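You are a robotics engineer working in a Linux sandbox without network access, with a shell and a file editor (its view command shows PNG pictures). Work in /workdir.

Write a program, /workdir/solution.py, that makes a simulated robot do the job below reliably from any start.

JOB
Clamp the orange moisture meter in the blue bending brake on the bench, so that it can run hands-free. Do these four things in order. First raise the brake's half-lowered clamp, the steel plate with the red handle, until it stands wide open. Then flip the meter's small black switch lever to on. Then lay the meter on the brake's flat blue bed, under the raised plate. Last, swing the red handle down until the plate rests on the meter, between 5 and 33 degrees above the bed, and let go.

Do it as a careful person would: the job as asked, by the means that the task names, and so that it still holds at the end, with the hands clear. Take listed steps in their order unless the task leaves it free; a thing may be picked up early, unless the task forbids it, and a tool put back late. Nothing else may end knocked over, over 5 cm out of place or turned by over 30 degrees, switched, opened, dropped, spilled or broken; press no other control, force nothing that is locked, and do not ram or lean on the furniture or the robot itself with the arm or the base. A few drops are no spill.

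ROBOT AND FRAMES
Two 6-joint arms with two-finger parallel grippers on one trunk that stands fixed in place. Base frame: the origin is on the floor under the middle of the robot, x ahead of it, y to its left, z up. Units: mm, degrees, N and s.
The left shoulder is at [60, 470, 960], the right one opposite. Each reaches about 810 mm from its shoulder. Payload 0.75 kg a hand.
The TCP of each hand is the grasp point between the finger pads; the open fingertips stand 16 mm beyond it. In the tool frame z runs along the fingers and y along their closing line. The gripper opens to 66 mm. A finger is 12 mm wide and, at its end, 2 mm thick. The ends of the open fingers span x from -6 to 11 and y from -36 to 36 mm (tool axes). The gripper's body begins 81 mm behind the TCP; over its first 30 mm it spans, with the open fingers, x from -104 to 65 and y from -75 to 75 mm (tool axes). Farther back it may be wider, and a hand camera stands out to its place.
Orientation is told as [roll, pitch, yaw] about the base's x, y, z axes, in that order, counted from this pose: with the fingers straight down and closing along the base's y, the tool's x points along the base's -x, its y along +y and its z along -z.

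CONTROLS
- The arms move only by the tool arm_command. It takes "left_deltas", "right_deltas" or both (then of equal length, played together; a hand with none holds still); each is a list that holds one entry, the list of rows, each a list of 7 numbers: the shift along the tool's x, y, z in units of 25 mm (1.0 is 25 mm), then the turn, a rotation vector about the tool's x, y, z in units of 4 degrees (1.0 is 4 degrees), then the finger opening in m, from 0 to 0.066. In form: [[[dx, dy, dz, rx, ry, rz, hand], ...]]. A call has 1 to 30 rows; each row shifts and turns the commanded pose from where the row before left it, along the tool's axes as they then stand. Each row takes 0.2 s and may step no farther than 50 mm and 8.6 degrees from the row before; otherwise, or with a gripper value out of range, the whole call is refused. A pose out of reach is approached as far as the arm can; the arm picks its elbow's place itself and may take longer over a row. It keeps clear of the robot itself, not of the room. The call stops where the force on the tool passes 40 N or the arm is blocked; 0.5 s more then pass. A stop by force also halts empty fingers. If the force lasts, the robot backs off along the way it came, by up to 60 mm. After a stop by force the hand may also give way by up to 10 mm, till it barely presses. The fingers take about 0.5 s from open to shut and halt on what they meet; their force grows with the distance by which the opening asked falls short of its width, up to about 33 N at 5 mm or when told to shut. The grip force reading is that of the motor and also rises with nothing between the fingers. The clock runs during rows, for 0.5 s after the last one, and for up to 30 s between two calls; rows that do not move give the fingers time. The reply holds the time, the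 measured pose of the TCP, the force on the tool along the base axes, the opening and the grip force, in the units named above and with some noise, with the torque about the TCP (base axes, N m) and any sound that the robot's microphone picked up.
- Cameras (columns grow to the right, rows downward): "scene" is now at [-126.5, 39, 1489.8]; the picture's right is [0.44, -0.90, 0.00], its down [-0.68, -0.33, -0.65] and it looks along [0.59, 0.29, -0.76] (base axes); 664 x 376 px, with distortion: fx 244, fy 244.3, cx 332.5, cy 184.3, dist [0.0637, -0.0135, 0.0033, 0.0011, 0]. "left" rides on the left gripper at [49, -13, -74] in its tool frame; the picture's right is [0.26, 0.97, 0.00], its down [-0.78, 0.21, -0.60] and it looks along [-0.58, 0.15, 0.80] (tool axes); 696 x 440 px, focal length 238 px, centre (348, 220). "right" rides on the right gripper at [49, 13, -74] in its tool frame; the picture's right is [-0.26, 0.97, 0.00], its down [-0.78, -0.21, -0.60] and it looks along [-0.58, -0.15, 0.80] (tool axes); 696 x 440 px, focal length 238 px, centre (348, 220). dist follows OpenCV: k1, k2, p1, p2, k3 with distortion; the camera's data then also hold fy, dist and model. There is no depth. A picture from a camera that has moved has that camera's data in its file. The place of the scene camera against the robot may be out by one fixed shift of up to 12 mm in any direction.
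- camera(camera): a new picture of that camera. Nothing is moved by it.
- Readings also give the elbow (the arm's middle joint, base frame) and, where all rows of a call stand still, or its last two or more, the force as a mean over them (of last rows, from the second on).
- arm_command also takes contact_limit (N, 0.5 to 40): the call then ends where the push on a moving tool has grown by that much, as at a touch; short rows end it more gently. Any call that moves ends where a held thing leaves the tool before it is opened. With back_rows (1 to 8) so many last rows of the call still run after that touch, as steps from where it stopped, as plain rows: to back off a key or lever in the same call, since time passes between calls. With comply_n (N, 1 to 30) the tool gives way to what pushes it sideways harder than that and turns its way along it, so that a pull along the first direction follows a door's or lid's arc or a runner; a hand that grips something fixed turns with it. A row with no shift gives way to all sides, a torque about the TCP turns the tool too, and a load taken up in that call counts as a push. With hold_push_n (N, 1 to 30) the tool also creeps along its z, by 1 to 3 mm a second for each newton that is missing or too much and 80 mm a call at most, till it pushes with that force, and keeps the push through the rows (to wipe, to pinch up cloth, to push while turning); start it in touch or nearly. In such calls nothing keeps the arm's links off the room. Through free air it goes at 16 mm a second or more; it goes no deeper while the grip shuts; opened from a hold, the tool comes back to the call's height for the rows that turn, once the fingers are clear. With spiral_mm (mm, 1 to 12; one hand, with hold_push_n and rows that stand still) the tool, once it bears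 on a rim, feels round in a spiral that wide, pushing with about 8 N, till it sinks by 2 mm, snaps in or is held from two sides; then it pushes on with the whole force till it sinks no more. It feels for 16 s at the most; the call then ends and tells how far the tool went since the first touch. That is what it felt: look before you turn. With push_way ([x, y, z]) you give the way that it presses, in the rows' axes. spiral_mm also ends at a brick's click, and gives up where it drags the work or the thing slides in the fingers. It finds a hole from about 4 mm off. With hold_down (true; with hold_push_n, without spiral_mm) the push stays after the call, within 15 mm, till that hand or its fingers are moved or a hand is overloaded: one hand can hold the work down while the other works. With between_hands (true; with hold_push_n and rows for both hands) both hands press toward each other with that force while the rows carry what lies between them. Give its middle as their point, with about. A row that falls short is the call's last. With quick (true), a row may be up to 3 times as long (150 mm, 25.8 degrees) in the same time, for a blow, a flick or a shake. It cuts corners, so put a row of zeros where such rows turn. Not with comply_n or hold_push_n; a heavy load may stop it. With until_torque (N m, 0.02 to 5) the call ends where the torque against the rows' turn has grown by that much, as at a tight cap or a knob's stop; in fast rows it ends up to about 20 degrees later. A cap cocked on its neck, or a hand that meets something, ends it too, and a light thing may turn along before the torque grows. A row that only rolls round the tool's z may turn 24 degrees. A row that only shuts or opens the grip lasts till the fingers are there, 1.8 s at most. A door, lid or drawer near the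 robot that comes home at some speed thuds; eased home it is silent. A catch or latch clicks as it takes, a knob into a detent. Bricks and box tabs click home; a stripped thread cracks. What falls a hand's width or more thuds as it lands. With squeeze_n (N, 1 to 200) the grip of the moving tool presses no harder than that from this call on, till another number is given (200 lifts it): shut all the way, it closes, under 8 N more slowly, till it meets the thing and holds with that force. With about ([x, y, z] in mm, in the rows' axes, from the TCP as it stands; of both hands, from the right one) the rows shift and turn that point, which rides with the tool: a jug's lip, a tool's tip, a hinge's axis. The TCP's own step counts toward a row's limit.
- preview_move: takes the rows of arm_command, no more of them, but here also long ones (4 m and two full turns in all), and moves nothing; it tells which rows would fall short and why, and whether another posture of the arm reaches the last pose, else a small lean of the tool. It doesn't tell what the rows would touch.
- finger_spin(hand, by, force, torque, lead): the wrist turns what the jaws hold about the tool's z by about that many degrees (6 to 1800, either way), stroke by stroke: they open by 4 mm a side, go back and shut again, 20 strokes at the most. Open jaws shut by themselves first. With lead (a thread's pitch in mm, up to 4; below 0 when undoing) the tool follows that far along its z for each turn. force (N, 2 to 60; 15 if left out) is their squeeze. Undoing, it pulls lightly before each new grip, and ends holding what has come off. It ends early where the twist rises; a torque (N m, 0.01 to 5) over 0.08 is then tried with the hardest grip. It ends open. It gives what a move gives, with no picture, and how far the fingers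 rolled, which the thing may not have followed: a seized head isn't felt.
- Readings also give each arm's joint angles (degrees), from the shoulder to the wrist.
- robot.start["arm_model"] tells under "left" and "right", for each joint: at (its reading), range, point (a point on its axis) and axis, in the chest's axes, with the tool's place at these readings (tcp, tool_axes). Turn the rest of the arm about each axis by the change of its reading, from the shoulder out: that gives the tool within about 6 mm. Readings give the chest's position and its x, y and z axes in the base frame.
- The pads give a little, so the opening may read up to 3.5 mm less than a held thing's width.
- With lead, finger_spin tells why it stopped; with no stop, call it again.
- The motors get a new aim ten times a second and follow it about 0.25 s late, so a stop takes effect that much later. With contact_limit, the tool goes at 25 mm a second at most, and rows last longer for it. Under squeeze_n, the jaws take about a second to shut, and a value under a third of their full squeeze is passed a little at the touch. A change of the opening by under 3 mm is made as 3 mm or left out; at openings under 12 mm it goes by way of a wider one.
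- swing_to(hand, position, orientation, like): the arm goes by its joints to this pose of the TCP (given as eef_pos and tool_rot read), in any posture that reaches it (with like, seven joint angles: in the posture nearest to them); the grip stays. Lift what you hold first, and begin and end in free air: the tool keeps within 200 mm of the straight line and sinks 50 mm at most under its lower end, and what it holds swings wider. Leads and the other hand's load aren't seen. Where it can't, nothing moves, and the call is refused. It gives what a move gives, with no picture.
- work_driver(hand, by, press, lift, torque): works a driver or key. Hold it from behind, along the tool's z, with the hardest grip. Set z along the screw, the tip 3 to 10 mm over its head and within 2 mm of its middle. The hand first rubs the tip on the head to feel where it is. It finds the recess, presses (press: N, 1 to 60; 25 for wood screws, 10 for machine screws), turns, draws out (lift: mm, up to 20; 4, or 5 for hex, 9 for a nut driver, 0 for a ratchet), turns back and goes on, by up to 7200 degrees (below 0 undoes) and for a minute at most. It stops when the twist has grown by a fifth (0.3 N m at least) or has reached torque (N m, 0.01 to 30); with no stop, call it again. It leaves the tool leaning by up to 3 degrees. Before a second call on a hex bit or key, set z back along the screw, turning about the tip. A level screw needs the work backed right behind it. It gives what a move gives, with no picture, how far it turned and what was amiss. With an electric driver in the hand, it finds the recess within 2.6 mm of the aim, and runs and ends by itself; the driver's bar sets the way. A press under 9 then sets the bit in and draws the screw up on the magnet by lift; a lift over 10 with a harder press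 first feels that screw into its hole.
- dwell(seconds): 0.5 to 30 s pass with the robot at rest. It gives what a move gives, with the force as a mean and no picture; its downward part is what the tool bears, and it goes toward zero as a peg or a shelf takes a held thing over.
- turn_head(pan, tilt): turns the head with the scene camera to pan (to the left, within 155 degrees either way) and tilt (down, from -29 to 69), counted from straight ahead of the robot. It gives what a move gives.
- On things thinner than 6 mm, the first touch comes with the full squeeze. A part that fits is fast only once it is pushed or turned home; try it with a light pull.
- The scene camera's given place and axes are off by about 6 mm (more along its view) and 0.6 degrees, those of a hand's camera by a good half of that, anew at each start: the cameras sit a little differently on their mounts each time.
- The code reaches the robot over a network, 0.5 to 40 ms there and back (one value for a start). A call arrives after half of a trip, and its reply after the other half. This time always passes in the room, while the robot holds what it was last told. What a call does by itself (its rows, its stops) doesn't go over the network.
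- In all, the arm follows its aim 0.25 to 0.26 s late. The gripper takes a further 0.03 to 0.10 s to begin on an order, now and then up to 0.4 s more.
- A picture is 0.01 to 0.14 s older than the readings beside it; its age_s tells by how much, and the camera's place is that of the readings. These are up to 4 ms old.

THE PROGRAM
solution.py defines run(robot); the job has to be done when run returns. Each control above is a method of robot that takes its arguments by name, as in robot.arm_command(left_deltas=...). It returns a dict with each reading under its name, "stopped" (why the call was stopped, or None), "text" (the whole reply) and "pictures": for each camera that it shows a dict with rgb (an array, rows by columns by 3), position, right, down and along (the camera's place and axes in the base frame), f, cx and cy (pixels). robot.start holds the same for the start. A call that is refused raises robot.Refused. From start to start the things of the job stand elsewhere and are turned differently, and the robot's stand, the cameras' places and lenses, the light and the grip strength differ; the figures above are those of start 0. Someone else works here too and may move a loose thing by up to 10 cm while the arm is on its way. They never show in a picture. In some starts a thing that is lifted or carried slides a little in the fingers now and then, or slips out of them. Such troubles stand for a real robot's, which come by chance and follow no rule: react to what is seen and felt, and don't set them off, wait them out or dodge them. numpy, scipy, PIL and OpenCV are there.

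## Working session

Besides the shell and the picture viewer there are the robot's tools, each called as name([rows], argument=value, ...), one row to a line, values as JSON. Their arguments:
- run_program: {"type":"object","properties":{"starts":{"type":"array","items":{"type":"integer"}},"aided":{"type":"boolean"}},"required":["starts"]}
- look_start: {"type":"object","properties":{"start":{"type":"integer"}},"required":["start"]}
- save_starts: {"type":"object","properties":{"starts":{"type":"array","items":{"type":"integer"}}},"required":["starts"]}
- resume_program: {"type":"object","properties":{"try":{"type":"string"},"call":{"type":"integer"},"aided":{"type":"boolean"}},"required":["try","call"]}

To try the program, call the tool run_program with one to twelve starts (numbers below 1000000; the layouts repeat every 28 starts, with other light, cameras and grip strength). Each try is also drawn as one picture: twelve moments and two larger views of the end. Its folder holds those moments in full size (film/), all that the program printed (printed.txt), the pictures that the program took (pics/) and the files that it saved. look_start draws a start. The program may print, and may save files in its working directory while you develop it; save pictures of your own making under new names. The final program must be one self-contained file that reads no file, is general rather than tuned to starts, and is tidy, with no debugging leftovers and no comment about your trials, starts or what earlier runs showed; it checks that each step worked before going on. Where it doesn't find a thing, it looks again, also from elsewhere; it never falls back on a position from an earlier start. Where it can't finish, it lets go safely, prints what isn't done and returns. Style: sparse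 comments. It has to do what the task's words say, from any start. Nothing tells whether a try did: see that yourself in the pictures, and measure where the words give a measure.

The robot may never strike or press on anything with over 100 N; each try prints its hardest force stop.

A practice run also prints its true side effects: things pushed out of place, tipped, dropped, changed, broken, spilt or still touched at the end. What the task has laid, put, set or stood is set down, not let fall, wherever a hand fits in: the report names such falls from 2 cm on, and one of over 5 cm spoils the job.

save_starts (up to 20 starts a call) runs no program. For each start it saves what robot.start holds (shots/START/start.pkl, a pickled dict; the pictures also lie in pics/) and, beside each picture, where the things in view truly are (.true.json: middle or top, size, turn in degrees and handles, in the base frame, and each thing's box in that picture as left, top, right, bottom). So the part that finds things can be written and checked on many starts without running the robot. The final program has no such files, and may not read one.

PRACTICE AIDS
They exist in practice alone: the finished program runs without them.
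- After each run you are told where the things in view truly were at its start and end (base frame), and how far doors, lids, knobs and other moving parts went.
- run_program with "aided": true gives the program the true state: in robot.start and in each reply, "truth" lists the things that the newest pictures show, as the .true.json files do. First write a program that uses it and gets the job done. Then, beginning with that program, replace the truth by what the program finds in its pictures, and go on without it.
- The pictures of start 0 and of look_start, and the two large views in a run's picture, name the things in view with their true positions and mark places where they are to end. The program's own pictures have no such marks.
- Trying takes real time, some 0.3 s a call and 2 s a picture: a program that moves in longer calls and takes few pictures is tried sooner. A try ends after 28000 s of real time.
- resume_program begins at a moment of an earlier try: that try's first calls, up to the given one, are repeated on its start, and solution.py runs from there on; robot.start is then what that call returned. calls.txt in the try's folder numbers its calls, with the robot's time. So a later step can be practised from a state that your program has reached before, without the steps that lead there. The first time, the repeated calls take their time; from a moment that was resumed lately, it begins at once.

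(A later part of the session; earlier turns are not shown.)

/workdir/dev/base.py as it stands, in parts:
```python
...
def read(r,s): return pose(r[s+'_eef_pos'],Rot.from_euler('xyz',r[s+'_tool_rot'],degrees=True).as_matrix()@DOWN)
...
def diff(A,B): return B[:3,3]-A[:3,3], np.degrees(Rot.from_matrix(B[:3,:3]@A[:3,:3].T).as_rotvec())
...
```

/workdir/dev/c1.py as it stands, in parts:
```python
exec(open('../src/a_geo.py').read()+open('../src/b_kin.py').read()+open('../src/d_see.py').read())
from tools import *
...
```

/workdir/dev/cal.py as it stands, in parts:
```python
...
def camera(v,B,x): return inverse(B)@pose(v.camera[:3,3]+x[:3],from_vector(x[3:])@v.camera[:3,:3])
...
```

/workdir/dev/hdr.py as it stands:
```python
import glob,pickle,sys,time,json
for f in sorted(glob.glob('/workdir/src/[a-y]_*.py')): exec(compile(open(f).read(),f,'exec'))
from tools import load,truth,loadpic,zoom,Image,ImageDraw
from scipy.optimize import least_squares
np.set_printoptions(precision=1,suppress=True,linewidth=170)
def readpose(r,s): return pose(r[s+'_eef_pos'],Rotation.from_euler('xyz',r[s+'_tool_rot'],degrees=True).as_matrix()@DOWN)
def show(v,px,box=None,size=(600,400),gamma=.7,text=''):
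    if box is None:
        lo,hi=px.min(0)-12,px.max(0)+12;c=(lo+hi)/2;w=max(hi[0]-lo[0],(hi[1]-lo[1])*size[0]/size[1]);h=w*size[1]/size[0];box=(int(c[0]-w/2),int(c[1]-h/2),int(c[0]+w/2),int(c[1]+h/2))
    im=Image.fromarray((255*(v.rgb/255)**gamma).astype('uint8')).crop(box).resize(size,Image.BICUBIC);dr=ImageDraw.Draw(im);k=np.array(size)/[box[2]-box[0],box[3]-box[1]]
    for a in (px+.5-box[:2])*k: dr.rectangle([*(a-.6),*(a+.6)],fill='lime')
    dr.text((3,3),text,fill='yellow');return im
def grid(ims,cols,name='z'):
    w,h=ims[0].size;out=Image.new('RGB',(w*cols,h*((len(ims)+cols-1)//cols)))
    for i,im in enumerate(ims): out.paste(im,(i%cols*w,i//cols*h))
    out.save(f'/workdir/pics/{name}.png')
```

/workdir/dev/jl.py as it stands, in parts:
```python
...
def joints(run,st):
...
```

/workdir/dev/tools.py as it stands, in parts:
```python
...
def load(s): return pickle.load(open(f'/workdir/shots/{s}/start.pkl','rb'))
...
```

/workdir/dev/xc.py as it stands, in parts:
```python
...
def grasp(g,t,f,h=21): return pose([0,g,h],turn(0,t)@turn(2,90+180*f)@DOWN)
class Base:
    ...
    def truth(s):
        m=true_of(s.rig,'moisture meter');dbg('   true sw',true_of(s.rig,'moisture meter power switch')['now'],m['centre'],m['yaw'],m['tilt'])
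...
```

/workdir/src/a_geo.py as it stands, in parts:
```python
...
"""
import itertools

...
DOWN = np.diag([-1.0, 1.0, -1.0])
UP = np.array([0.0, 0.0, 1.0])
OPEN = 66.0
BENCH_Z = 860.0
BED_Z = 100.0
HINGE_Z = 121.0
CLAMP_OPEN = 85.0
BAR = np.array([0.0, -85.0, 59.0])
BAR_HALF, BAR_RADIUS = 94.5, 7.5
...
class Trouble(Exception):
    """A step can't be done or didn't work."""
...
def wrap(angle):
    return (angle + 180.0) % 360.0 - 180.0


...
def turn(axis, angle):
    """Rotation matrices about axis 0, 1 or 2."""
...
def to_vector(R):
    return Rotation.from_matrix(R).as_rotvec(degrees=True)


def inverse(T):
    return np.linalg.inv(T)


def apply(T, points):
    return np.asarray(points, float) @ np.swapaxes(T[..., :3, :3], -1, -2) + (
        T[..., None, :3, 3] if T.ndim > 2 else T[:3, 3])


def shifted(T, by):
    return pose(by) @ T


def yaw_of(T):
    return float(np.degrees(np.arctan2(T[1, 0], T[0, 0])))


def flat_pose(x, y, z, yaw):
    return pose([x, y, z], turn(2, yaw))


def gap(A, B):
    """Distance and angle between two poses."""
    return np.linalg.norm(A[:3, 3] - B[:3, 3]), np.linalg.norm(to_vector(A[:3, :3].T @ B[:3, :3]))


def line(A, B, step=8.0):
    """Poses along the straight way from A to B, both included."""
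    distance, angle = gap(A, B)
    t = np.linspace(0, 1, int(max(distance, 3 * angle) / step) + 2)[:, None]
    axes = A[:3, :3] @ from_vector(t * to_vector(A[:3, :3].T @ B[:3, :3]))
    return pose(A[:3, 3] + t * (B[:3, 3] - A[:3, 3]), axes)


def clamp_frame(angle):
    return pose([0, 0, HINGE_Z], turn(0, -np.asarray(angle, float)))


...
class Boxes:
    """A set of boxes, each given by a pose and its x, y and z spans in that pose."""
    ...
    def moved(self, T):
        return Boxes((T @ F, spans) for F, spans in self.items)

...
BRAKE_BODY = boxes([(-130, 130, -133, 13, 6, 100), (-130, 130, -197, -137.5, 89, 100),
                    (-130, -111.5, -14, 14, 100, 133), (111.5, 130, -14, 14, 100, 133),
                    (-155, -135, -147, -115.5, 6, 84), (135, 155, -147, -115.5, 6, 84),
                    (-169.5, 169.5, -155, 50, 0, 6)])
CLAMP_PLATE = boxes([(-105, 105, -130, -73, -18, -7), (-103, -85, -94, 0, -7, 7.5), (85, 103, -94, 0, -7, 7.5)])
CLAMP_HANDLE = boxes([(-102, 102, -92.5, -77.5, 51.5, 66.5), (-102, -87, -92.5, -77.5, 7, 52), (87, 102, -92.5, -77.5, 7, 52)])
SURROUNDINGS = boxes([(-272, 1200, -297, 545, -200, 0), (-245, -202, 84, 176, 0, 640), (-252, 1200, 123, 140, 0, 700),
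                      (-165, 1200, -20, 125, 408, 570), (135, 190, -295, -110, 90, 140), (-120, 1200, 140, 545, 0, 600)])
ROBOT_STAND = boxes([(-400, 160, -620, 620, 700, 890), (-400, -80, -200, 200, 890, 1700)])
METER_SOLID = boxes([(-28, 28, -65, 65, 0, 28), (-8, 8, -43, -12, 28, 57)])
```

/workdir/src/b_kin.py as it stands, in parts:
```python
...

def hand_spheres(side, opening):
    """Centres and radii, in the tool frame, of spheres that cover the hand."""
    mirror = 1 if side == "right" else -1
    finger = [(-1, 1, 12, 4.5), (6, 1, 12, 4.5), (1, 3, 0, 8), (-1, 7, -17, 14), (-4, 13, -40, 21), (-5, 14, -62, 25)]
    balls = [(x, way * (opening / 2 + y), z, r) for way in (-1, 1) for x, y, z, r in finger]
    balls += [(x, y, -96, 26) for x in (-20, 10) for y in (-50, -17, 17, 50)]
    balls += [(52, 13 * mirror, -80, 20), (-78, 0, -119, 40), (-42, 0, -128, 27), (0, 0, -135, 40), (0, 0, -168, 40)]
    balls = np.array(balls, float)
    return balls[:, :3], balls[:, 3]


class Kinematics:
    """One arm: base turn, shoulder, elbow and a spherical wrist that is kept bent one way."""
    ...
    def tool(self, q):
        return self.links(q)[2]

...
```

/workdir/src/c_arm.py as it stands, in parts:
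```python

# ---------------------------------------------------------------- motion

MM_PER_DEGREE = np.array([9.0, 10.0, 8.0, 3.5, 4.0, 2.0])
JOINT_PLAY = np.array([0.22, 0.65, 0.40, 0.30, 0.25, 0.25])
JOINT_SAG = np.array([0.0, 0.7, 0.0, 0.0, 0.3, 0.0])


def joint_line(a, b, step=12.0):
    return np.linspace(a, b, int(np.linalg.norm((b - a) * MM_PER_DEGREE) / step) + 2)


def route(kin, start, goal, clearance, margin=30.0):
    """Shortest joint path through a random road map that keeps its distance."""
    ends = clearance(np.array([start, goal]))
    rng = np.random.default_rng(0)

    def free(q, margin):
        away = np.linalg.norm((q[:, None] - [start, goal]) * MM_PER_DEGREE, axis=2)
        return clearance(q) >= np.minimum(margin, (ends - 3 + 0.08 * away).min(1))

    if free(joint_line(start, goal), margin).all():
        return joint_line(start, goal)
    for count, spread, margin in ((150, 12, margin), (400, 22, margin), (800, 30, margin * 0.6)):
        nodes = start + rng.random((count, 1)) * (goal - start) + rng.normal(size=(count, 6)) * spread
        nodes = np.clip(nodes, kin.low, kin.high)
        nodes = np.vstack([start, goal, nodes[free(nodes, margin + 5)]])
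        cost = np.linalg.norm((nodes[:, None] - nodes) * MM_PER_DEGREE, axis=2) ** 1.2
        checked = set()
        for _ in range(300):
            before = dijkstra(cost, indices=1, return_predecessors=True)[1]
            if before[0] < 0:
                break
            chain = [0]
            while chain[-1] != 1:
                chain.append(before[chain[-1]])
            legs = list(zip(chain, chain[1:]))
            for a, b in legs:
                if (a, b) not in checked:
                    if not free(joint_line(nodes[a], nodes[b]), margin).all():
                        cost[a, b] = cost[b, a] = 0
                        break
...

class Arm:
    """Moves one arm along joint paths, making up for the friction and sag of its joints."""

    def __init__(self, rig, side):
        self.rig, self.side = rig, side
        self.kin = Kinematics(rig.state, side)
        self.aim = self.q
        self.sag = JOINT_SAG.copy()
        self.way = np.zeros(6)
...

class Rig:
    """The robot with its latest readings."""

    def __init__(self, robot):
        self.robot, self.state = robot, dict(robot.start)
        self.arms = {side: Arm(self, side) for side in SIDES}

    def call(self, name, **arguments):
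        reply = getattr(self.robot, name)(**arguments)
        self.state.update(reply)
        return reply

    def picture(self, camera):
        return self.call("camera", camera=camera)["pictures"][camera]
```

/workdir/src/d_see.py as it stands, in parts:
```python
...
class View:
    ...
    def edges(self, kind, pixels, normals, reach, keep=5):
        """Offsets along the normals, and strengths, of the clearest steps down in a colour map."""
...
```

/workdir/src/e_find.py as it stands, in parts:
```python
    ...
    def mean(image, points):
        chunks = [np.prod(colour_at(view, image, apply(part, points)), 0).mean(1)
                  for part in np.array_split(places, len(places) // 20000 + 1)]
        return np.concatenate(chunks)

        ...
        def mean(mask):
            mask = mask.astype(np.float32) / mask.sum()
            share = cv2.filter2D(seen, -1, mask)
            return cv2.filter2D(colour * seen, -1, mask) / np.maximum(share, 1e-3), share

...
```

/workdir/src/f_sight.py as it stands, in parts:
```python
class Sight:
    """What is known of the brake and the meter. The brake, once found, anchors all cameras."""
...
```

```bash
cd /workdir; python3 - <<'EOF'
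s=open('src/c_arm.py').read()
i=s.index('class Arm:');j=s.index('class Rig:')
head='''

# ---------------------------------------------------------------- motion

MM_PER_DEGREE = np.array([9.0, 10.0, 8.0, 3.5, 4.0, 2.0])
# Where each joint comes to rest against its aim, after turning backward and forward.
JOINT_LAG = np.array([[0.3, 1.8, 0.4, 0.2, 0.6, 0.25], [-0.2, 0.1, -0.6, -0.2, 0.1, -0.2]])
LAG_SHARED = np.array([0.0, 0.0, 0.0, 0.8, 0.8, 0.5])


def route(start, goal, scale, limits, clearance, margin):
    """Shortest path through a random road map that keeps its distance. scale turns states into mm."""
    ends = clearance(np.array([start, goal]))
    rng = np.random.default_rng(0)

    def leg(a, b):
        return np.linspace(a, b, int(np.linalg.norm((b - a) * scale) / 10) + 2)

    def free(states, margin):
        away = np.linalg.norm((states[:, None] - [start, goal]) * scale, axis=2)
        return clearance(states) >= np.minimum(margin, (ends - 3 + 0.08 * away).min(1))

    if free(leg(start, goal), margin).all():
        return leg(start, goal)
    size = 40 + 0.1 * np.linalg.norm((goal - start) * scale)
    for count, spread, margin in ((200, size, margin), (400, 1.7 * size, margin), (700, 2.4 * size, 0.6 * margin)):
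        nodes = start + rng.random((count, 1)) * (goal - start) + rng.normal(size=(count, len(scale))) * spread / scale
        nodes = np.clip(nodes, *limits)
        nodes = np.vstack([start, goal, nodes[free(nodes, margin + 2)]])
        cost = np.linalg.norm((nodes[:, None] - nodes) * scale, axis=2) ** 1.2
        checked = set()
        for _ in range(200):
            before = dijkstra(cost, indices=1, return_predecessors=True)[1]
            if before[0] < 0:
                break
            chain = [0]
            while chain[-1] != 1:
                chain.append(before[chain[-1]])
            legs = list(zip(chain, chain[1:]))
            for a, b in legs:
                if (a, b) not in checked:
                    if not free(leg(nodes[a], nodes[b]), margin).all():
                        cost[a, b] = cost[b, a] = 0
                        break
                    checked.add((a, b))
            else:
                return np.vstack([leg(nodes[a], nodes[b]) for a, b in legs])
    return None


class Arm:
    """Moves one arm along joint paths, making up for the friction and sag of its joints."""

    def __init__(self, rig, side):
        self.rig, self.side = rig, side
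        self.kin = Kinematics(rig.state, side)
        self.aim = self.q
        self.lag = JOINT_LAG.copy()
        self.forward = np.ones(6, bool)
        self.grip = OPEN
        self.shift, self.twist = np.zeros(3), np.eye(3)

    def reading(self, name):
        return self.rig.state[f"{self.side}_{name}"]

    @property
    def q(self):
        return np.delete(self.reading("joint angles"), 2)

    @property
    def read_pose(self):
        axes = Rotation.from_euler("xyz", self.reading("tool_rot"), degrees=True).as_matrix() @ DOWN
        return pose(self.reading("eef_pos"), axes)

    @property
    def pose(self):
        """The tool's pose as corrected by the last look through its camera."""
        T = self.read_pose
        return pose(T[:3, 3] + self.shift, self.twist @ T[:3, :3])

    def solve(self, T):
        return self.kin.solve(pose(T[..., :3, 3] - self.shift, self.twist.T @ T[..., :3, :3]))

    def spheres(self, q, opening):
        centres, radii = self.kin.spheres(q, opening)
        tcp = self.kin.tool(q)[..., None, :3, 3]
        centres[..., :HAND_SPHERES, :] = tcp + (centres[..., :HAND_SPHERES, :] - tcp) @ self.twist.T
        return centres + self.shift, radii

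    def send(self, aims, rest=0):
        """Command these joint angles, a row each; tells why the arm stopped short, if it did."""
        poses = self.kin.tool(np.vstack([self.aim, *aims]))
        rows = []
        for step in inverse(poses[:-1]) @ poses[1:]:
            distance, angle = gap(np.eye(4), step)
            parts = line(np.eye(4), step, 24.0) if distance > 48 or angle > 8.2 else [np.eye(4), step]
            for a, b in zip(parts, parts[1:]):
                d = inverse(a) @ b
                rows.append([*d[:3, 3] / 25, *to_vector(d[:3, :3]) / 4])
        rows = [[*map(float, row), self.grip / 1000] for row in rows + [[0] * 6] * rest]
        for i in range(0, len(rows), 30):
            reply = self.rig.call("arm_command", **{f"{self.side}_deltas": [rows[i:i + 30]]})
            stop = reply["stopped"] or next((key for key in reply if "out of reach" in key), None)
            if stop:
                self.aim = self.q
                return stop
        self.aim = np.vstack([self.aim, *aims])[-1]
        return None

    def follow(self, path, pace, free=True, start=None):
        """Run along a joint path by `pace` mm a row. Only a run through free air teaches the lag."""
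        path = np.vstack([self.q if start is None else start, path])
        run = np.r_[0, np.cumsum(np.linalg.norm(np.diff(path, axis=0) * MM_PER_DEGREE, axis=1))]
        stations = np.linspace(0, run[-1], int(run[-1] / pace) + 2)
        path = np.stack([np.interp(stations, run, joint) for joint in path.T], 1)
        aims, extreme = [], path[0]
        for q in path[1:]:
            moves = (np.abs(q - extreme) * MM_PER_DEGREE > 0.7) | ((q > extreme) == self.forward)
            self.forward = np.where(moves, q > extreme, self.forward)
            extreme = np.where(moves, q, extreme)
            aims.append(q - np.where(self.forward, self.lag[1], self.lag[0]))
        stop = self.send(aims, rest=int(free))
        if free and not stop:
            miss = self.q - path[-1]
            self.lag += miss * np.where([~self.forward, self.forward], 1.0, LAG_SHARED)
            self.lag = np.clip(self.lag, JOINT_LAG - 2.5, JOINT_LAG + 2.5)
            self.lag[0] = np.maximum(self.lag[0], self.lag[1])
        return stop

    def trace(self, poses, pace, free=True, start=None):
        """Run along tool poses."""
        path, room = self.solve(poses)
        if room.min() < -5.5 or np.abs(np.diff(np.vstack([self.q, path]), axis=0)).max() > 40:
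            raise Trouble(f"the {self.side} arm can't reach")
        return self.follow(path, pace, free, None if start is None else self.solve(start)[0])

    def straight(self, goal, pace=14.0, free=True, within=None):
        """Move the tool straight to a pose, and trim till it is `within` so many mm of it."""
        stop = self.trace(line(self.pose, goal)[1:], pace, free)
        for _ in range(3):
            if stop or within is None or max(gap(self.pose, goal)) < within:
                break
            stop = self.trace(goal[None], pace, free)
        return stop

    def relax(self):
        """Take the push out of the joints."""
        self.send([self.q - self.lag.mean(0)])

    def set_grip(self, opening):
        self.grip = opening
        self.send([], rest=5)
        return self.reading("opening")


'''
open('src/c_arm.py','w').write(head+s[j:])
s=open('src/b_kin.py').read()
s=s.replace('def hand_spheres(side, opening):','HAND_SPHERES = 25\nFINGERTIPS = [0, 1, 2, 6, 7, 8]\n\n\ndef hand_spheres(side, opening):')
open('src/b_kin.py','w').write(s)
EOF
cat > src/g_plan.py <<'EOF'


# ---------------------------------------------------------------- planning

def grasp_pose(along, tilt, facing):
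    """A grasp across the meter's case. The hand leans back from the end that its camera faces."""
    return pose([0, along, 21.0 - 0.04 * abs(tilt)], turn(2, 90 - 90 * facing) @ turn(0, tilt) @ turn(2, 270) @ DOWN)


def push_pose(tilt, heading):
    """A hand with the tip of its shut fingers at the origin, leaning back from +y."""
    return pose(axes=turn(2, heading) @ turn(0, tilt) @ turn(2, 270) @ DOWN) @ pose([-3.6, 0, -16])


def handle_pose(angle):
    """The grasp of the handle's near leg in the brake's frame. It pivots a little to stay off the bed and wall."""
    nod = -10 + 30 * (np.asarray(angle, float) - 15) / 70
    axes = turn(2, 22) @ turn(1, -nod) @ np.array([[0, 0, 1], [0, -1, 0], [1, 0, 0.0]])
    return clamp_frame(angle) @ pose([-BAR_HALF, BAR[1], 32], axes) @ pose([0, 0, 5])


def backed(T, by):
    return T @ pose([0, 0, -by])


CARRIES = [(along, tilt, facing) for facing in (1, -1) for tilt in (-15, 0, 10, 20, 30, 38, 44, 50, 55, 60)
           for along in (-22, -10, 2, 14)]
CARRY_POSES = np.array([grasp_pose(along * facing, tilt, facing) for along, tilt, facing in CARRIES])
CARRY_COSTS = np.array([0.12 * abs(along + 7 * np.sin(np.radians(tilt))) + 2 * (tilt < 0) for along, tilt, _ in CARRIES])
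HOLD_POSES = np.array([grasp_pose(along, tilt, -1) for along in (22, 36) for tilt in range(0, 51, 10)])
PUSH_POSES = np.array([push_pose(tilt, heading) for tilt in (20, 30, 40, 50) for heading in range(-60, 61, 20)])
STROKE = pose([(0, -58, 47), (0, -20, 47)])
METER_SPHERES = (np.array([(x, y, 14) for x in (-14, 14) for y in np.linspace(-51, 51, 6)] + [(0, 70, 14), (0, -28, 45)], float),
                 np.array([14.5] * 13 + [18.0]))
VIEW_BACK = 75.0
AMPLE, LEAST, DETOUR = 24.0, 4.0, 5.0
LIFT_BENCH, LIFT_BED = 10.0, 18.0


def spacing(a, b):
    """The least gap between two sets of spheres, each given as centres (..., n, 3) and radii."""
    distance = np.linalg.norm(a[0][..., :, None, :] - b[0][..., None, :, :], axis=-1)
    return (distance - a[1][:, None] - b[1]).min((-1, -2))


def on_bench(local):
    """How far points of the brake's frame lie inside the bench's near edges."""
    return np.minimum(local[..., 0] - BENCH_CORNER[0], local[..., 1] - BENCH_CORNER[1])


class Planner:
    """Chooses grasps and places by their ease: the least room, in mm, that they leave to things and joint limits."""

    def __init__(self, rig, sight):
        self.arms, self.sight = list(rig.arms.values()), sight
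        self.tables = None

    def furniture(self, bench=True):
        things = BRAKE_BODY + Boxes(SURROUNDINGS.items[not bench:]) + (CLAMP_PLATE + CLAMP_HANDLE).moved(clamp_frame(self.sight.angle))
        return things.moved(self.sight.brake) + ROBOT_STAND

    def other(self, arm):
        return self.arms[1 - self.arms.index(arm)]

    def clearance(self, arm, q, things, opening=OPEN, tips=0.0):
        centres, radii = arm.spheres(q, opening)
        room = things.distance(centres) - radii
        room[..., FINGERTIPS] += tips
        return room.min(-1)

    def ease(self, arm, tools, opening=OPEN):
        q, room = arm.solve(tools)
        ease = np.minimum(1.5 * room, AMPLE)
        near = ease > 0
        if near.any():
            ease[near] = np.minimum(ease[near], self.clearance(arm, q[near], self.furniture(), opening, AMPLE - 4))
        return ease

    def reach_ease(self, arm, meters, tools):
        """For each meter pose and each tool pose on it, with the way in."""
        tools = meters[:, None] @ tools
        return np.minimum(self.ease(arm, tools), self.ease(arm, backed(tools, VIEW_BACK)) + 3)

    def carry_ease(self, meters):
        return np.hstack([self.reach_ease(arm, meters, CARRY_POSES) - CARRY_COSTS for arm in self.arms])

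    def flips(self, meters):
        """Ease by meter pose, holding arm, its grasp and the other hand's pose."""
        table = []
        for holder in self.arms:
            pusher = self.other(holder)
            hold = self.reach_ease(holder, meters, HOLD_POSES)
            push = np.minimum(self.reach_ease(pusher, meters, STROKE[0] @ PUSH_POSES),
                              self.ease(pusher, meters[:, None] @ STROKE[1] @ PUSH_POSES, 0.0))
            (a, ra), (b, rb) = hand_spheres(holder.side, OPEN), hand_spheres(pusher.side, OPEN)
            apart = spacing((apply(HOLD_POSES, a[12:])[:, None], ra[12:]), (apply(STROKE[1] @ PUSH_POSES, b[12:]), rb[12:]))
            skew = 3 * np.abs(PUSH_POSES[:, 0, 1] ** 2 - 1)
            table.append(np.minimum(np.minimum(hold[:, :, None], push[:, None] - skew), 0.7 * apart))
        return np.stack(table, 1)

    def prepare(self):
        """Rate spots on the bench by how well the job goes on from them."""
        brake = self.sight.brake
        x, y, yaw = np.mgrid[-235:-130:25, -260:-110:25, -180:180:15].reshape(3, -1)
        spots = pose(np.c_[x, y, 0 * x], turn(2, yaw))
        body = apply(spots, METER_SPHERES[0])
        spots = brake @ spots[(on_bench(body).min(1) > 8) & ((BRAKE_BODY.distance(body) - METER_SPHERES[1]).min(1) > 18)]
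        x, yaw = np.mgrid[-50:21:10, -60:61:5].reshape(2, -1)
        beds = brake @ pose(np.c_[x, np.full(len(x), REST_Y), np.full(len(x), BED_Z)], turn(2, yaw))
        at_bed = np.minimum(self.carry_ease(beds), self.carry_ease(shifted(beds, UP * LIFT_BED))) - 0.06 * np.abs(x)[:, None]
        at_spot = self.carry_ease(spots)

        def spread(worth):
            for _ in range(2):
                onward = np.minimum(at_spot, worth[:, None]).max(0)
                worth = np.maximum(worth, np.minimum(at_spot, onward).max(1) - DETOUR)
            return worth

        lay = spread(np.minimum(at_spot, at_bed.max(0)).max(1))
        flip = spread(np.minimum(self.flips(spots).max((1, 2, 3)), lay + DETOUR))
        self.tables = {"spots": spots, "beds": beds, "at_spot": at_spot, "at_bed": at_bed, "lay": lay, "flip": flip}

    def options(self, switched):
        """What to do next with the meter, best first: flip its lever, or carry it to a spot or the bed."""
        if self.tables is None:
            self.prepare()
        tables, meter = self.tables, self.sight.meter
        now = self.carry_ease(meter[None])[0]
        found = []
        goals = [(tables["spots"], np.minimum(tables["at_spot"], tables["lay" if switched else "flip"][:, None]), DETOUR)]
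        if switched:
            goals.append((tables["beds"], tables["at_bed"], 0.0))
        else:
            ease = self.flips(meter[None])[0]
            for k in np.argsort(-ease, axis=None)[:3]:
                side, hold, push = np.unravel_index(k, ease.shape)
                found.append((ease.flat[k], ease.flat[k], ("flip", self.arms[side], HOLD_POSES[hold], PUSH_POSES[push])))
        for places, there, cost in goals:
            distance, angle = np.array([gap(meter, place) for place in places]).T
            ease = np.minimum(now, there)
            worth = ease + 0.02 * (now + there - 2 * AMPLE) - (cost + 0.005 * distance + 0.01 * angle)[:, None]
            worth[(distance < 15) & (angle < 12)] = -np.inf
            for k in np.argsort(-worth.max(0))[:6]:
                i, (side, grasp) = worth[:, k].argmax(), divmod(k, len(CARRY_POSES))
                found.append((worth[i, k], ease[i, k], ("carry", self.arms[side], CARRY_POSES[grasp], places[i])))
        return [option for _, ease, option in sorted(found, key=lambda item: -item[0]) if ease > LEAST]

    def arm_route(self, arm, goal):
        things = self.furniture()
        if self.sight.meter is not None:
            things += METER_SOLID.moved(self.sight.meter)
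        other = self.other(arm)
        beside = other.spheres(other.q, other.reading("opening"))

        def clearance(q):
            return np.minimum(self.clearance(arm, q, things, arm.grip), spacing(arm.spheres(q, arm.grip), beside))

        path = route(arm.q, goal, MM_PER_DEGREE, (arm.kin.low, arm.kin.high), clearance, 30.0)
        if path is None:
            raise Trouble(f"no free way for the {arm.side} arm")
        return path

    def meter_route(self, arm, grasp, start, goal):
        """Level poses of the held meter, kept low and over the bench, from one lifted pose to another."""
        brake, things, raised = self.sight.brake, self.furniture(), self.furniture(bench=False)
        a, b = (np.r_[T[:3, 3], yaw_of(T)] for T in (start, goal))
        b[3] = a[3] + wrap(b[3] - a[3])
        roll = arm.solve(start @ grasp)[0][5], arm.solve(goal @ grasp)[0][5]
        if abs(roll[1] - roll[0]) > 200:
            return None

        def poses(states):
            return pose(states[:, :3], turn(2, states[:, 3]))

        def clearance(states):
            T = poses(states)
            q, room = arm.solve(T @ grasp)
            body = (raised.distance(apply(T, METER_SPHERES[0])) - METER_SPHERES[1]).min(1)
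            edge = on_bench(apply(inverse(brake), states[:, :3])) - 15
            return np.min([3 * room + 8, self.clearance(arm, q, things, OPEN, AMPLE), body, edge], 0)

        low, high = np.minimum(a, b), np.maximum(a, b)
        limits = low - [150, 150, 0, 45], high + [150, 150, 0, 45]
        path = route(a, b, np.array([1, 1, 1, 2.0]), limits, clearance, 15.0)
        return None if path is None else poses(path)
EOF
python3 - <<'EOF'
s=open('/workdir/src/a_geo.py').read()
s=s.replace("BED_Z = 100.0\n","BENCH_CORNER = (-272.0, -297.0)\nBED_Z = 100.0\nREST_Y = -134.0\n")
open('/workdir/src/a_geo.py','w').write(s)
EOF
cd dev; cat > pl.py <<'EOF'
exec(open('hdr.py').read())
class RB: pass
def tmeter(T):
    m=T['moisture meter'];M=flat_pose(*m['centre'][:2],m['foot_top_z'][0],m['yaw']);return M@pose([0,-6.5,0])
def desc(T,B): L=inverse(B)@T;return '(%d,%d,%d|%d)'%(*L[:3,3].round(),round(yaw_of(L)))
def gd(G): return 'g%d t%d c%+d'%(G[1,3],np.degrees(np.arcsin(G[1,2])).round(),np.sign(G[1,0]))
cache={}
def setup(s):
    r=RB();r.start=load(s);rig=Rig(r);S=Sight(rig);T=truth(s);b=tuple(T['flashing brake clamp']['pivot'][:2]);S.brake=flat_pose(*b,860,0);S.angle=85;S.meter=tmeter(T);P=Planner(rig,S)
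    if b not in cache: t=time.time();P.prepare();cache[b]=P.tables;print(b,'prep',time.time()-t,len(P.tables['spots']),'best bed',P.tables['at_bed'].max(),'lay',P.tables['lay'].max(),'flip',P.tables['flip'].max())
    P.tables=cache[b];return rig,S,P
def chain(S,P):
    sw=False;out=[desc(S.meter,S.brake)]
    for step in range(6):
        for o in P.options(sw):
            if o[0]=='flip':
                out.append('FLIP %s %s e%.0f'%(o[1].side[0],gd(o[2]),P.flips(S.meter[None]).max()));sw=True;break
            bed=o[3][2,3]>900;t=time.time();path=P.meter_route(o[1],o[2],shifted(S.meter,UP*10),shifted(o[3],UP*(18 if bed else 10)))
            if path is None: out.append('x');continue
            e=[P.reach_ease(o[1],m[None],o[2][None])[0,0] for m in(S.meter,o[3])]
            out.append('%s %s e%.0f/%.0f n%d>%s'%(o[1].side[0],gd(o[2]),*e,len(path),desc(o[3],S.brake)));S.meter=o[3];break
        else: out.append('STUCK');break
        if S.meter[2,3]>900: break
    return out
if __name__=='__main__':
  for s in range(28):
    rig,S,P=setup(s);print(s,*chain(S,P),sep='  ')
EOF
time python3 pl.py
```

```text
(570.0, 235.0) prep 0.557497501373291 129 best bed 13.157621917904308 lay 13.157621917904308 flip 16.406954889584856
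0  (-145,-246,0|-66)  x  x  x  x  x  x  STUCK
(570.0, 185.0) prep 0.5764980316162109 129 best bed 14.604793250188692 lay 14.604793250188692 flip 19.604793250188692
1  (-176,-231,0|-31)  r g-14 t15 c-1 e23/23 n16>(-235,-235,0|15)  FLIP l g22 t-30 c-1 e20  r g-10 t50 c+1 e15/15 n45>(0,-134,100|-30)
2  (-174,-231,0|160)  r g2 t-15 c+1 e23/23 n15>(-235,-185,0|165)  FLIP r g36 t-30 c-1 e15  x  l g-14 t0 c-1 e24/18 n20>(-210,-210,0|-120)  l g-10 t44 c+1 e17/17 n40>(-50,-134,100|-60)
3  (-196,-233,0|-91)  x  x  x  x  x  x  STUCK
4  (-185,-252,0|-49)  r g-2 t15 c-1 e23/23 n13>(-235,-235,0|0)  FLIP l g36 t-10 c-1 e18  r g-10 t55 c+1 e14/14 n47>(-30,-134,100|-30)
5  (-102,-224,0|177)  r g22 t-30 c-1 e20/20 n20>(-235,-210,0|-180)  FLIP r g36 t-30 c-1 e20  x  x  x  l g-14 t0 c-1 e24/18 n14>(-210,-210,0|-120)  l g-10 t44 c+1 e17/17 n40>(-50,-134,100|-60)
6  (-155,-204,0|-105)  l g-22 t50 c+1 e11/15 n5>(-185,-210,0|-105)  x  x  x  x  x  x  STUCK
(620.0, 235.0) prep 0.39296531677246094 129 best bed 8.76140909308518 lay 8.76140909308518 flip 12.321409093085178
7  (-204,-253,0|-74)  x  x  x  x  x  r g-2 t15 c-1 e23/23 n14>(-235,-235,0|-15)  FLIP l g36 t0 c-1 e15  r g-22 t60 c+1 e12/12 n44>(-50,-134,100|-30)
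8  (-147,-254,0|83)  FLIP l g22 t-30 c-1 e16  l g-2 t-30 c-1 e20/20 n12>(-210,-235,0|45)  r g-22 t55 c+1 e14/14 n48>(-10,-134,100|-30)
9  (-192,-237,0|-9)  r g2 t10 c+1 e23/23 n6>(-235,-235,0|0)  FLIP l g36 t-10 c-1 e18  r g-10 t55 c+1 e14/14 n47>(-30,-134,100|-30)
10  (-196,-227,0|-114)  l g-22 t0 c+1 e24/20 n25>(-235,-235,0|0)  FLIP l g36 t-10 c-1 e18  r g-10 t55 c+1 e14/14 n47>(-30,-134,100|-30)
11  (-181,-217,0|64)  FLIP l g36 t-10 c-1 e23  l g22 t-30 c-1 e20/20 n7>(-210,-235,0|45)  r g-22 t55 c+1 e14/14 n48>(-10,-134,100|-30)
12  (-186,-229,0|-40)  r g-2 t15 c-1 e23/23 n18>(-235,-235,0|15)  FLIP l g22 t-30 c-1 e20  r g-10 t50 c+1 e15/15 n45>(0,-134,100|-30)
13  (-133,-214,0|76)  STUCK
(570.0, 285.0) prep 0.5005044937133789 129 best bed 17.442460937499998 lay 17.442460937499998 flip 21.10000991821289
14  (-210,-178,0|-8)  l g-22 t20 c+1 e22/22 n7>(-235,-135,0|0)  FLIP l g36 t-10 c-1 e21  l g-10 t30 c+1 e17/20 n44>(-40,-134,100|-60)
15  (-157,-233,0|113)  l g10 t-30 c-1 e18/20 n16>(-210,-235,0|45)  FLIP l g22 t-30 c-1 e20  r g-22 t55 c+1 e14/14 n48>(-10,-134,100|-30)
16  (-153,-210,0|-102)  l g-22 t38 c+1 e14/18 n11>(-210,-260,0|-75)  FLIP r g36 t0 c-1 e12  l g-10 t44 c+1 e17/17 n41>(-50,-134,100|-60)
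17  (-210,-170,0|11)  r g-22 t44 c+1 e17/17 n5>(-235,-185,0|15)  FLIP l g36 t-20 c-1 e22  r g-22 t50 c+1 e15/15 n40>(-40,-134,100|-25)
(620.0, 185.0) prep 0.4231874942779541 129 best bed 11.604793250188692 lay 11.604793250188692 flip 16.604793250188692
18  (-219,-240,0|-7)  r g-2 t0 c-1 e24/24 n4>(-235,-235,0|0)  FLIP l g36 t-10 c-1 e18  r g-10 t50 c+1 e15/15 n43>(-50,-134,100|-30)
19  (-158,-239,0|107)  l g-2 t-30 c-1 e20/20 n15>(-210,-235,0|45)  FLIP l g22 t-30 c-1 e20  r g-22 t55 c+1 e14/14 n48>(-10,-134,100|-30)
20  (-126,-241,0|-52)  r g-14 t15 c-1 e21/23 n26>(-235,-235,0|0)  FLIP l g36 t-10 c-1 e18  r g-10 t50 c+1 e15/15 n46>(0,-134,100|-30)
21  (-193,-231,0|-19)  l g10 t15 c-1 e23/23 n31>(-235,-210,0|-165)  FLIP r g22 t-30 c-1 e20  x  x  x  x  l g-2 t0 c-1 e24/19 n4>(-235,-185,0|-165)  x  x  x  l g10 t0 c-1 e24/24 n4>(-235,-210,0|-165)  x  x  x  x  l g-2 t0 c-1 e24/19 n4>(-235,-185,0|-165)  x  x  x  l g10 t0 c-1 e24/24 n4>(-235,-210,0|-165)
22  (-132,-236,0|-58)  x  x  r g14 t30 c+1 e20/20 n19>(-210,-235,0|-135)  FLIP r g36 t-20 c-1 e21  r g-22 t38 c+1 e17/18 n42>(-50,-134,100|-60)
23  (-141,-228,0|-3)  r g-10 t30 c+1 e20/20 n12>(-235,-235,0|15)  FLIP l g22 t-30 c-1 e20  r g-10 t50 c+1 e15/15 n45>(0,-134,100|-30)
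24  (-150,-201,0|-75)  x  x  x  x  x  x  STUCK
25  (-183,-235,0|-56)  x  x  x  x  r g-14 t15 c-1 e23/23 n27>(-235,-235,0|15)  FLIP l g22 t-30 c-1 e20  r g-10 t50 c+1 e15/15 n45>(0,-134,100|-30)
26  (-219,-122,0|-3)  FLIP l g36 t-10 c-1 e11  r g-22 t38 c+1 e14/18 n49>(-50,-134,100|-20)
27  (-160,-196,0|-110)  l g-22 t50 c+1 e11/15 n5>(-185,-210,0|-105)  x  x  x  x  l g-10 t30 c+1 e20/20 n8>(-210,-235,0|-135)  FLIP r g36 t-20 c-1 e21  r g-22 t38 c+1 e17/18 n42>(-50,-134,100|-60)
real	0m12.626s
user	0m13.895s
sys	0m0.372s
```

```bash
cd /workdir; python3 - <<'EOF'
s=open('src/g_plan.py').read()
i=s.index('    def ease(self, arm, tools');j=s.index('    def arm_route(')
s=s[:i]+'''    def ease(self, arm, tools, opening=OPEN):
        q, room = arm.solve(tools)
        ease = np.minimum(1.5 * room, AMPLE)
        near = ease > 0
        if near.any():
            ease[near] = np.minimum(ease[near], self.clearance(arm, q[near], self.furniture(), opening, AMPLE - 2))
        return ease

    def reach_ease(self, arm, meters, tools):
        """For each meter pose and each tool pose on it, with the way in."""
        tools = meters[:, None] @ tools
        return np.minimum(self.ease(arm, tools), self.ease(arm, backed(tools, VIEW_BACK)) + 3)

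    def stops(self, meters):
        """Places of the meter with the ease of each arm's grasps there, and the wrist's roll in them."""
        ease = np.hstack([self.reach_ease(arm, meters, CARRY_POSES) - CARRY_COSTS for arm in self.arms])
        roll = np.hstack([arm.solve(meters[:, None] @ CARRY_POSES)[0][..., 5] for arm in self.arms])
        return Stops(meters, ease, roll)

    @staticmethod
    def links(start, goal):
        """Ease of carrying the meter, by start, goal and grasp."""
        turns = np.abs(wrap(np.subtract.outer(*([yaw_of(T) for T in stops.poses] for stops in (start, goal)))))
        unwound = (np.abs(start.roll[:, None] - goal.roll) < 160) & (turns < 140)[..., None]
        return np.where(unwound, np.minimum(start.ease[:, None], goal.ease), -np.inf)

    def flips(self, meters):
        """Ease by meter pose, holding arm, its grasp and the other hand's pose."""
        table = []
        for holder in self.arms:
            pusher = self.other(holder)
            holds, pushes = meters[:, None] @ HOLD_POSES, meters[:, None] @ STROKE[1] @ PUSH_POSES
            push = np.minimum(self.reach_ease(pusher, meters, STROKE[0] @ PUSH_POSES), self.ease(pusher, pushes, 0.0))
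            ease = np.minimum(self.reach_ease(holder, meters, HOLD_POSES)[:, :, None], push[:, None] - PUSH_COSTS)
            m, h, p = np.nonzero(ease > 0)
            (a, ra), (b, rb) = (arm.spheres(arm.solve(T)[0], OPEN) for arm, T in ((holder, holds), (pusher, pushes)))
            apart = spacing((a[m, h, 12:], ra[12:]), (b[m, p, 12:], rb[12:]))
            ease[m, h, p] = np.minimum(ease[m, h, p], 0.5 * apart)
            table.append(ease)
        return np.stack(table, 1)

    def prepare(self):
        """Rate spots on the bench by how well the job goes on from them."""
        brake = self.sight.brake
        x, y, yaw = np.mgrid[-230:-139:15, -245:-119:20, -180:180:15].reshape(3, -1)
        spots = pose(np.c_[x, y, 0 * x], turn(2, yaw))
        body = apply(spots, METER_SPHERES[0])
        inside = on_bench(body).min(1) - 14
        fit = (inside > 0) & ((BRAKE_BODY.distance(body) - METER_SPHERES[1]).min(1) > 18)
        self.spots = self.stops(brake @ spots[fit])
        self.spots.ease[:] -= 0.12 * np.maximum(25 - inside[fit], 0)[:, None]

        x, yaw = np.mgrid[-50:21:10, -60:61:5].reshape(2, -1)
        beds = pose(np.c_[x, np.full(len(x), REST_Y), np.full(len(x), BED_Z)], turn(2, yaw))
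        fit = (METER_SOLID.distance(apply(inverse(beds), GAUGE_PINS)).min(1) > 15) & (np.abs(yaw) >= 20)
        self.beds = self.stops(brake @ beds[fit])
        lifted = self.stops(shifted(self.beds.poses, UP * LIFT_BED))
        self.beds.ease[:] = np.minimum(self.beds.ease, lifted.ease) - 0.05 * np.abs(x[fit])[:, None]

        moves = self.links(self.spots, self.spots).max(2)

        def spread(worth):
            for _ in range(3):
                worth = np.maximum(worth, np.minimum(moves, worth).max(1) - DETOUR)
            return worth

        self.lay_worth = spread(self.links(self.spots, self.beds).max((1, 2)))
        self.flip_worth = spread(np.minimum(self.flips(self.spots.poses).max((1, 2, 3)), self.lay_worth + DETOUR))

    def options(self, switched):
        """What to do next with the meter, best first: flip its lever, or carry it to a spot or the bed."""
        if self.spots is None:
            self.prepare()
        meter = self.sight.meter
        now, found = self.stops(meter[None]), []
        goals = [(self.spots, self.lay_worth if switched else self.flip_worth, DETOUR)]
        if switched:
            goals.append((self.beds, np.full(len(self.beds.poses), np.inf), 0.0))
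        else:
            ease = self.flips(meter[None])[0]
            for k in np.argsort(-ease, axis=None)[:3]:
                side, hold, push = np.unravel_index(k, ease.shape)
                found.append((ease.flat[k], ease.flat[k], ("flip", self.arms[side], HOLD_POSES[hold], PUSH_POSES[push])))
        for goal, onward, cost in goals:
            distance, angle = np.array([gap(meter, place) for place in goal.poses]).T
            ease = self.links(now, goal)[0]
            worth = np.minimum(ease, onward[:, None]) + 0.05 * (now.ease + goal.ease - 2 * AMPLE)
            worth -= (cost + 0.003 * distance + 0.006 * angle)[:, None]
            worth[(distance < 12) & (angle < 10)] = -np.inf
            for k in np.argsort(-worth.max(0))[:6]:
                i, (side, grasp) = worth[:, k].argmax(), divmod(k, len(CARRY_POSES))
                found.append((worth[i, k], ease[i, k], ("carry", self.arms[side], CARRY_POSES[grasp], goal.poses[i])))
        return [option for _, ease, option in sorted(found, key=lambda item: -item[0]) if ease > LEAST]

'''+s[j:]
s=s.replace("        self.tables = None\n","        self.spots = self.beds = self.lay_worth = self.flip_worth = None\n")
s=s.replace("for along in (-22, -10, 2, 14)]","for along in (-36, -22, -10, 2, 14)]").replace("AMPLE, LEAST, DETOUR = 24.0, 4.0, 5.0","AMPLE, LEAST, DETOUR = 18.0, 3.0, 3.5")
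s=s.replace("STROKE =","PUSH_COSTS = 3 * (1 - PUSH_POSES[:, 0, 1] ** 2)\nSTROKE =")
s=s.replace("LIFT_BENCH, LIFT_BED = 10.0, 18.0\n",'LIFT_BENCH, LIFT_BED = 10.0, 18.0\nStops = collections.namedtuple("Stops", "poses ease roll")\n')
s=s.replace('''        roll = arm.solve(start @ grasp)[0][5], arm.solve(goal @ grasp)[0][5]
        if abs(roll[1] - roll[0]) > 200:
            return None
''','')
open('src/g_plan.py','w').write(s)
s=open('src/a_geo.py').read()
s=s.replace("REST_Y = -134.0\n","REST_Y = -136.0\nGAUGE_PINS = np.array([(-50.0, -60.0, 104.0), (50.0, -60.0, 104.0)])\n").replace("import itertools","import collections\nimport itertools")
open('src/a_geo.py','w').write(s)
s=open('dev/pl.py').read()
i=s.index("    if b not in cache");j=s.index("def chain")
s=s[:i]+'''    if b not in cache: t=time.time();P.prepare();cache[b]=P.spots,P.beds,P.lay_worth,P.flip_worth;print(b,'prep',time.time()-t,len(P.spots.poses),'best bed',P.beds.ease.max(),'lay',P.lay_worth.max(),'flip',P.flip_worth.max())
    P.spots,P.beds,P.lay_worth,P.flip_worth=cache[b];return rig,S,P
'''+s[j:]
open('dev/pl.py','w').write(s)
EOF
cd dev; time python3 pl.py
```

```text
(570.0, 235.0) prep 0.9853746891021729 168 best bed 12.604793250188692 lay 12.604793250188692 flip 13.872988190978443
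0  (-145,-246,0|-66)  r g-2 t15 c-1 e18/18 n23>(-230,-225,0|15)  FLIP l g22 t-30 c-1 e18  r g-10 t55 c+1 e14/14 n46>(-30,-136,100|-30)
(570.0, 185.0) prep 0.8840916156768799 168 best bed 14.657621917904308 lay 14.657621917904308 flip 17.11228271361408
1  (-176,-231,0|-31)  r g-2 t15 c-1 e18/18 n15>(-230,-225,0|15)  FLIP l g22 t-30 c-1 e18  r g-10 t44 c+1 e17/17 n40>(-30,-136,100|-25)
2  (-174,-231,0|160)  r g-2 t-30 c-1 e18/18 n13>(-230,-205,0|-180)  FLIP r g36 t-40 c-1 e18  l g-2 t15 c-1 e16/17 n22>(-185,-225,0|-105)  l g-10 t50 c+1 e15/15 n39>(-40,-136,100|-60)
3  (-196,-233,0|-91)  l g2 t10 c+1 e17/18 n30>(-230,-205,0|15)  FLIP l g36 t-30 c-1 e18  r g-10 t55 c+1 e14/14 n42>(-30,-136,100|-30)
4  (-185,-252,0|-49)  r g-2 t15 c-1 e18/18 n19>(-230,-225,0|15)  FLIP l g22 t-30 c-1 e18  r g-10 t55 c+1 e14/14 n46>(-30,-136,100|-30)
5  (-102,-224,0|177)  r g10 t-38 c-1 e18/18 n22>(-230,-205,0|-180)  FLIP r g36 t-40 c-1 e18  l g-2 t15 c-1 e16/17 n22>(-185,-225,0|-105)  l g-10 t50 c+1 e15/15 n39>(-40,-136,100|-60)
6  (-155,-204,0|-105)  l g-36 t30 c+1 e18/18 n9>(-200,-225,0|-135)  FLIP r g36 t-40 c-1 e18  l g-10 t30 c+1 e18/18 n5>(-185,-225,0|-120)  l g-10 t50 c+1 e15/15 n44>(-40,-136,100|-60)
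(620.0, 235.0) prep 0.7473874092102051 168 best bed 8.099716135171503 lay 8.099716135171503 flip 11.599716135171503
7  (-204,-253,0|-74)  r g-2 t15 c-1 e18/18 n22>(-215,-225,0|0)  FLIP l g36 t0 c-1 e12  r g-36 t55 c+1 e14/14 n42>(-40,-136,100|-30)
8  (-147,-254,0|83)  FLIP l g22 t-30 c-1 e16  l g10 t-30 c-1 e18/18 n11>(-200,-225,0|45)  r g-36 t50 c+1 e15/15 n44>(-20,-136,100|-25)
9  (-192,-237,0|-9)  r g2 t10 c+1 e18/18 n8>(-230,-225,0|15)  FLIP l g22 t-30 c-1 e18  r g-10 t55 c+1 e14/14 n46>(-30,-136,100|-30)
10  (-196,-227,0|-114)  l g2 t10 c+1 e18/18 n36>(-230,-205,0|15)  FLIP l g22 t-30 c-1 e18  r g-10 t55 c+1 e14/14 n42>(-30,-136,100|-30)
11  (-181,-217,0|64)  FLIP l g22 t-30 c-1 e17  l g10 t-30 c-1 e18/18 n6>(-200,-225,0|45)  r g-36 t50 c+1 e15/15 n44>(-20,-136,100|-25)
12  (-186,-229,0|-40)  r g-2 t15 c-1 e18/18 n20>(-230,-225,0|15)  FLIP l g22 t-30 c-1 e18  r g-10 t44 c+1 e17/17 n40>(-30,-136,100|-25)
13  (-133,-214,0|76)  l g36 t-50 c-1 e8/15 n5>(-170,-225,0|75)  FLIP l g22 t-30 c-1 e12  l g14 t-15 c+1 e13/18 n14>(-215,-225,0|30)  r g-36 t55 c+1 e14/14 n42>(-40,-136,100|-30)
(570.0, 285.0) prep 0.986159086227417 168 best bed 16.817155639273555 lay 16.817155639273555 flip 15.81578940851778
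14  (-210,-178,0|-8)  r g-10 t38 c+1 e18/18 n6>(-230,-145,0|0)  FLIP l g36 t-20 c-1 e16  l g-10 t20 c+1 e18/18 n30>(-185,-205,0|-90)  l g-10 t38 c+1 e18/18 n46>(-10,-136,100|-60)
15  (-157,-233,0|113)  l g10 t-30 c-1 e18/18 n16>(-200,-225,0|45)  FLIP l g36 t-30 c-1 e18  r g-36 t50 c+1 e15/15 n44>(-20,-136,100|-25)
16  (-153,-210,0|-102)  l g-36 t30 c+1 e18/18 n10>(-200,-225,0|-135)  FLIP r g36 t-40 c-1 e18  l g-10 t30 c+1 e18/18 n5>(-185,-225,0|-120)  l g-10 t50 c+1 e15/15 n44>(-40,-136,100|-60)
17  (-210,-170,0|11)  r g-36 t38 c+1 e18/18 n5>(-230,-145,0|0)  FLIP l g36 t-20 c-1 e16  l g-10 t20 c+1 e18/18 n26>(-185,-225,0|-75)  l g-10 t50 c+1 e15/15 n43>(-40,-136,100|-60)
(620.0, 185.0) prep 0.9043948650360107 168 best bed 12.104793250188692 lay 12.104793250188692 flip 14.537621917904309
18  (-219,-240,0|-7)  r g-10 t38 c+1 e18/18 n11>(-230,-145,0|0)  FLIP l g36 t-20 c-1 e16  r g-36 t44 c+1 e16/17 n42>(-40,-136,100|-30)
19  (-158,-239,0|107)  l g10 t-30 c-1 e18/18 n15>(-200,-225,0|45)  FLIP l g36 t-30 c-1 e18  r g-36 t50 c+1 e15/15 n44>(-20,-136,100|-25)
20  (-126,-241,0|-52)  r g-14 t15 c-1 e18/18 n22>(-215,-225,0|0)  FLIP l g36 t0 c-1 e12  r g-10 t44 c+1 e17/17 n42>(-30,-136,100|-25)
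21  (-193,-231,0|-19)  r g-10 t38 c+1 e18/18 n12>(-230,-145,0|0)  FLIP l g36 t-20 c-1 e16  l g-10 t20 c+1 e18/18 n30>(-185,-205,0|-90)  l g-10 t38 c+1 e18/18 n46>(-10,-136,100|-60)
22  (-132,-236,0|-58)  r g-10 t30 c+1 e18/18 n18>(-200,-225,0|-135)  FLIP r g36 t-40 c-1 e18  l g-10 t38 c+1 e18/18 n5>(-185,-225,0|-120)  r g-10 t44 c+1 e17/17 n48>(-30,-136,100|-60)
23  (-141,-228,0|-3)  r g-10 t38 c+1 e18/18 n25>(-230,-145,0|0)  FLIP l g36 t-20 c-1 e15  r g-36 t38 c+1 e18/18 n42>(-30,-136,100|-25)
24  (-150,-201,0|-75)  l g-10 t38 c+1 e17/18 n4>(-155,-225,0|-75)  r g-14 t15 c-1 e16/18 n28>(-215,-225,0|0)  FLIP l g36 t0 c-1 e12  r g-36 t55 c+1 e14/14 n42>(-40,-136,100|-30)
25  (-183,-235,0|-56)  r g-10 t30 c+1 e18/18 n17>(-200,-225,0|-135)  FLIP r g36 t-40 c-1 e18  l g-10 t38 c+1 e18/18 n5>(-185,-225,0|-120)  r g-10 t44 c+1 e17/17 n48>(-30,-136,100|-60)
26  (-219,-122,0|-3)  FLIP l g36 t-10 c-1 e11  r g-36 t38 c+1 e18/18 n40>(-30,-136,100|-25)
27  (-160,-196,0|-110)  l g-36 t30 c+1 e18/18 n8>(-185,-225,0|-135)  FLIP r g36 t-40 c-1 e18  l g-36 t30 c+1 e18/18 n8>(-170,-225,0|-105)  r g-10 t44 c+1 e17/17 n45>(-30,-136,100|-60)
real	0m12.318s
user	0m14.758s
sys	0m0.693s
```

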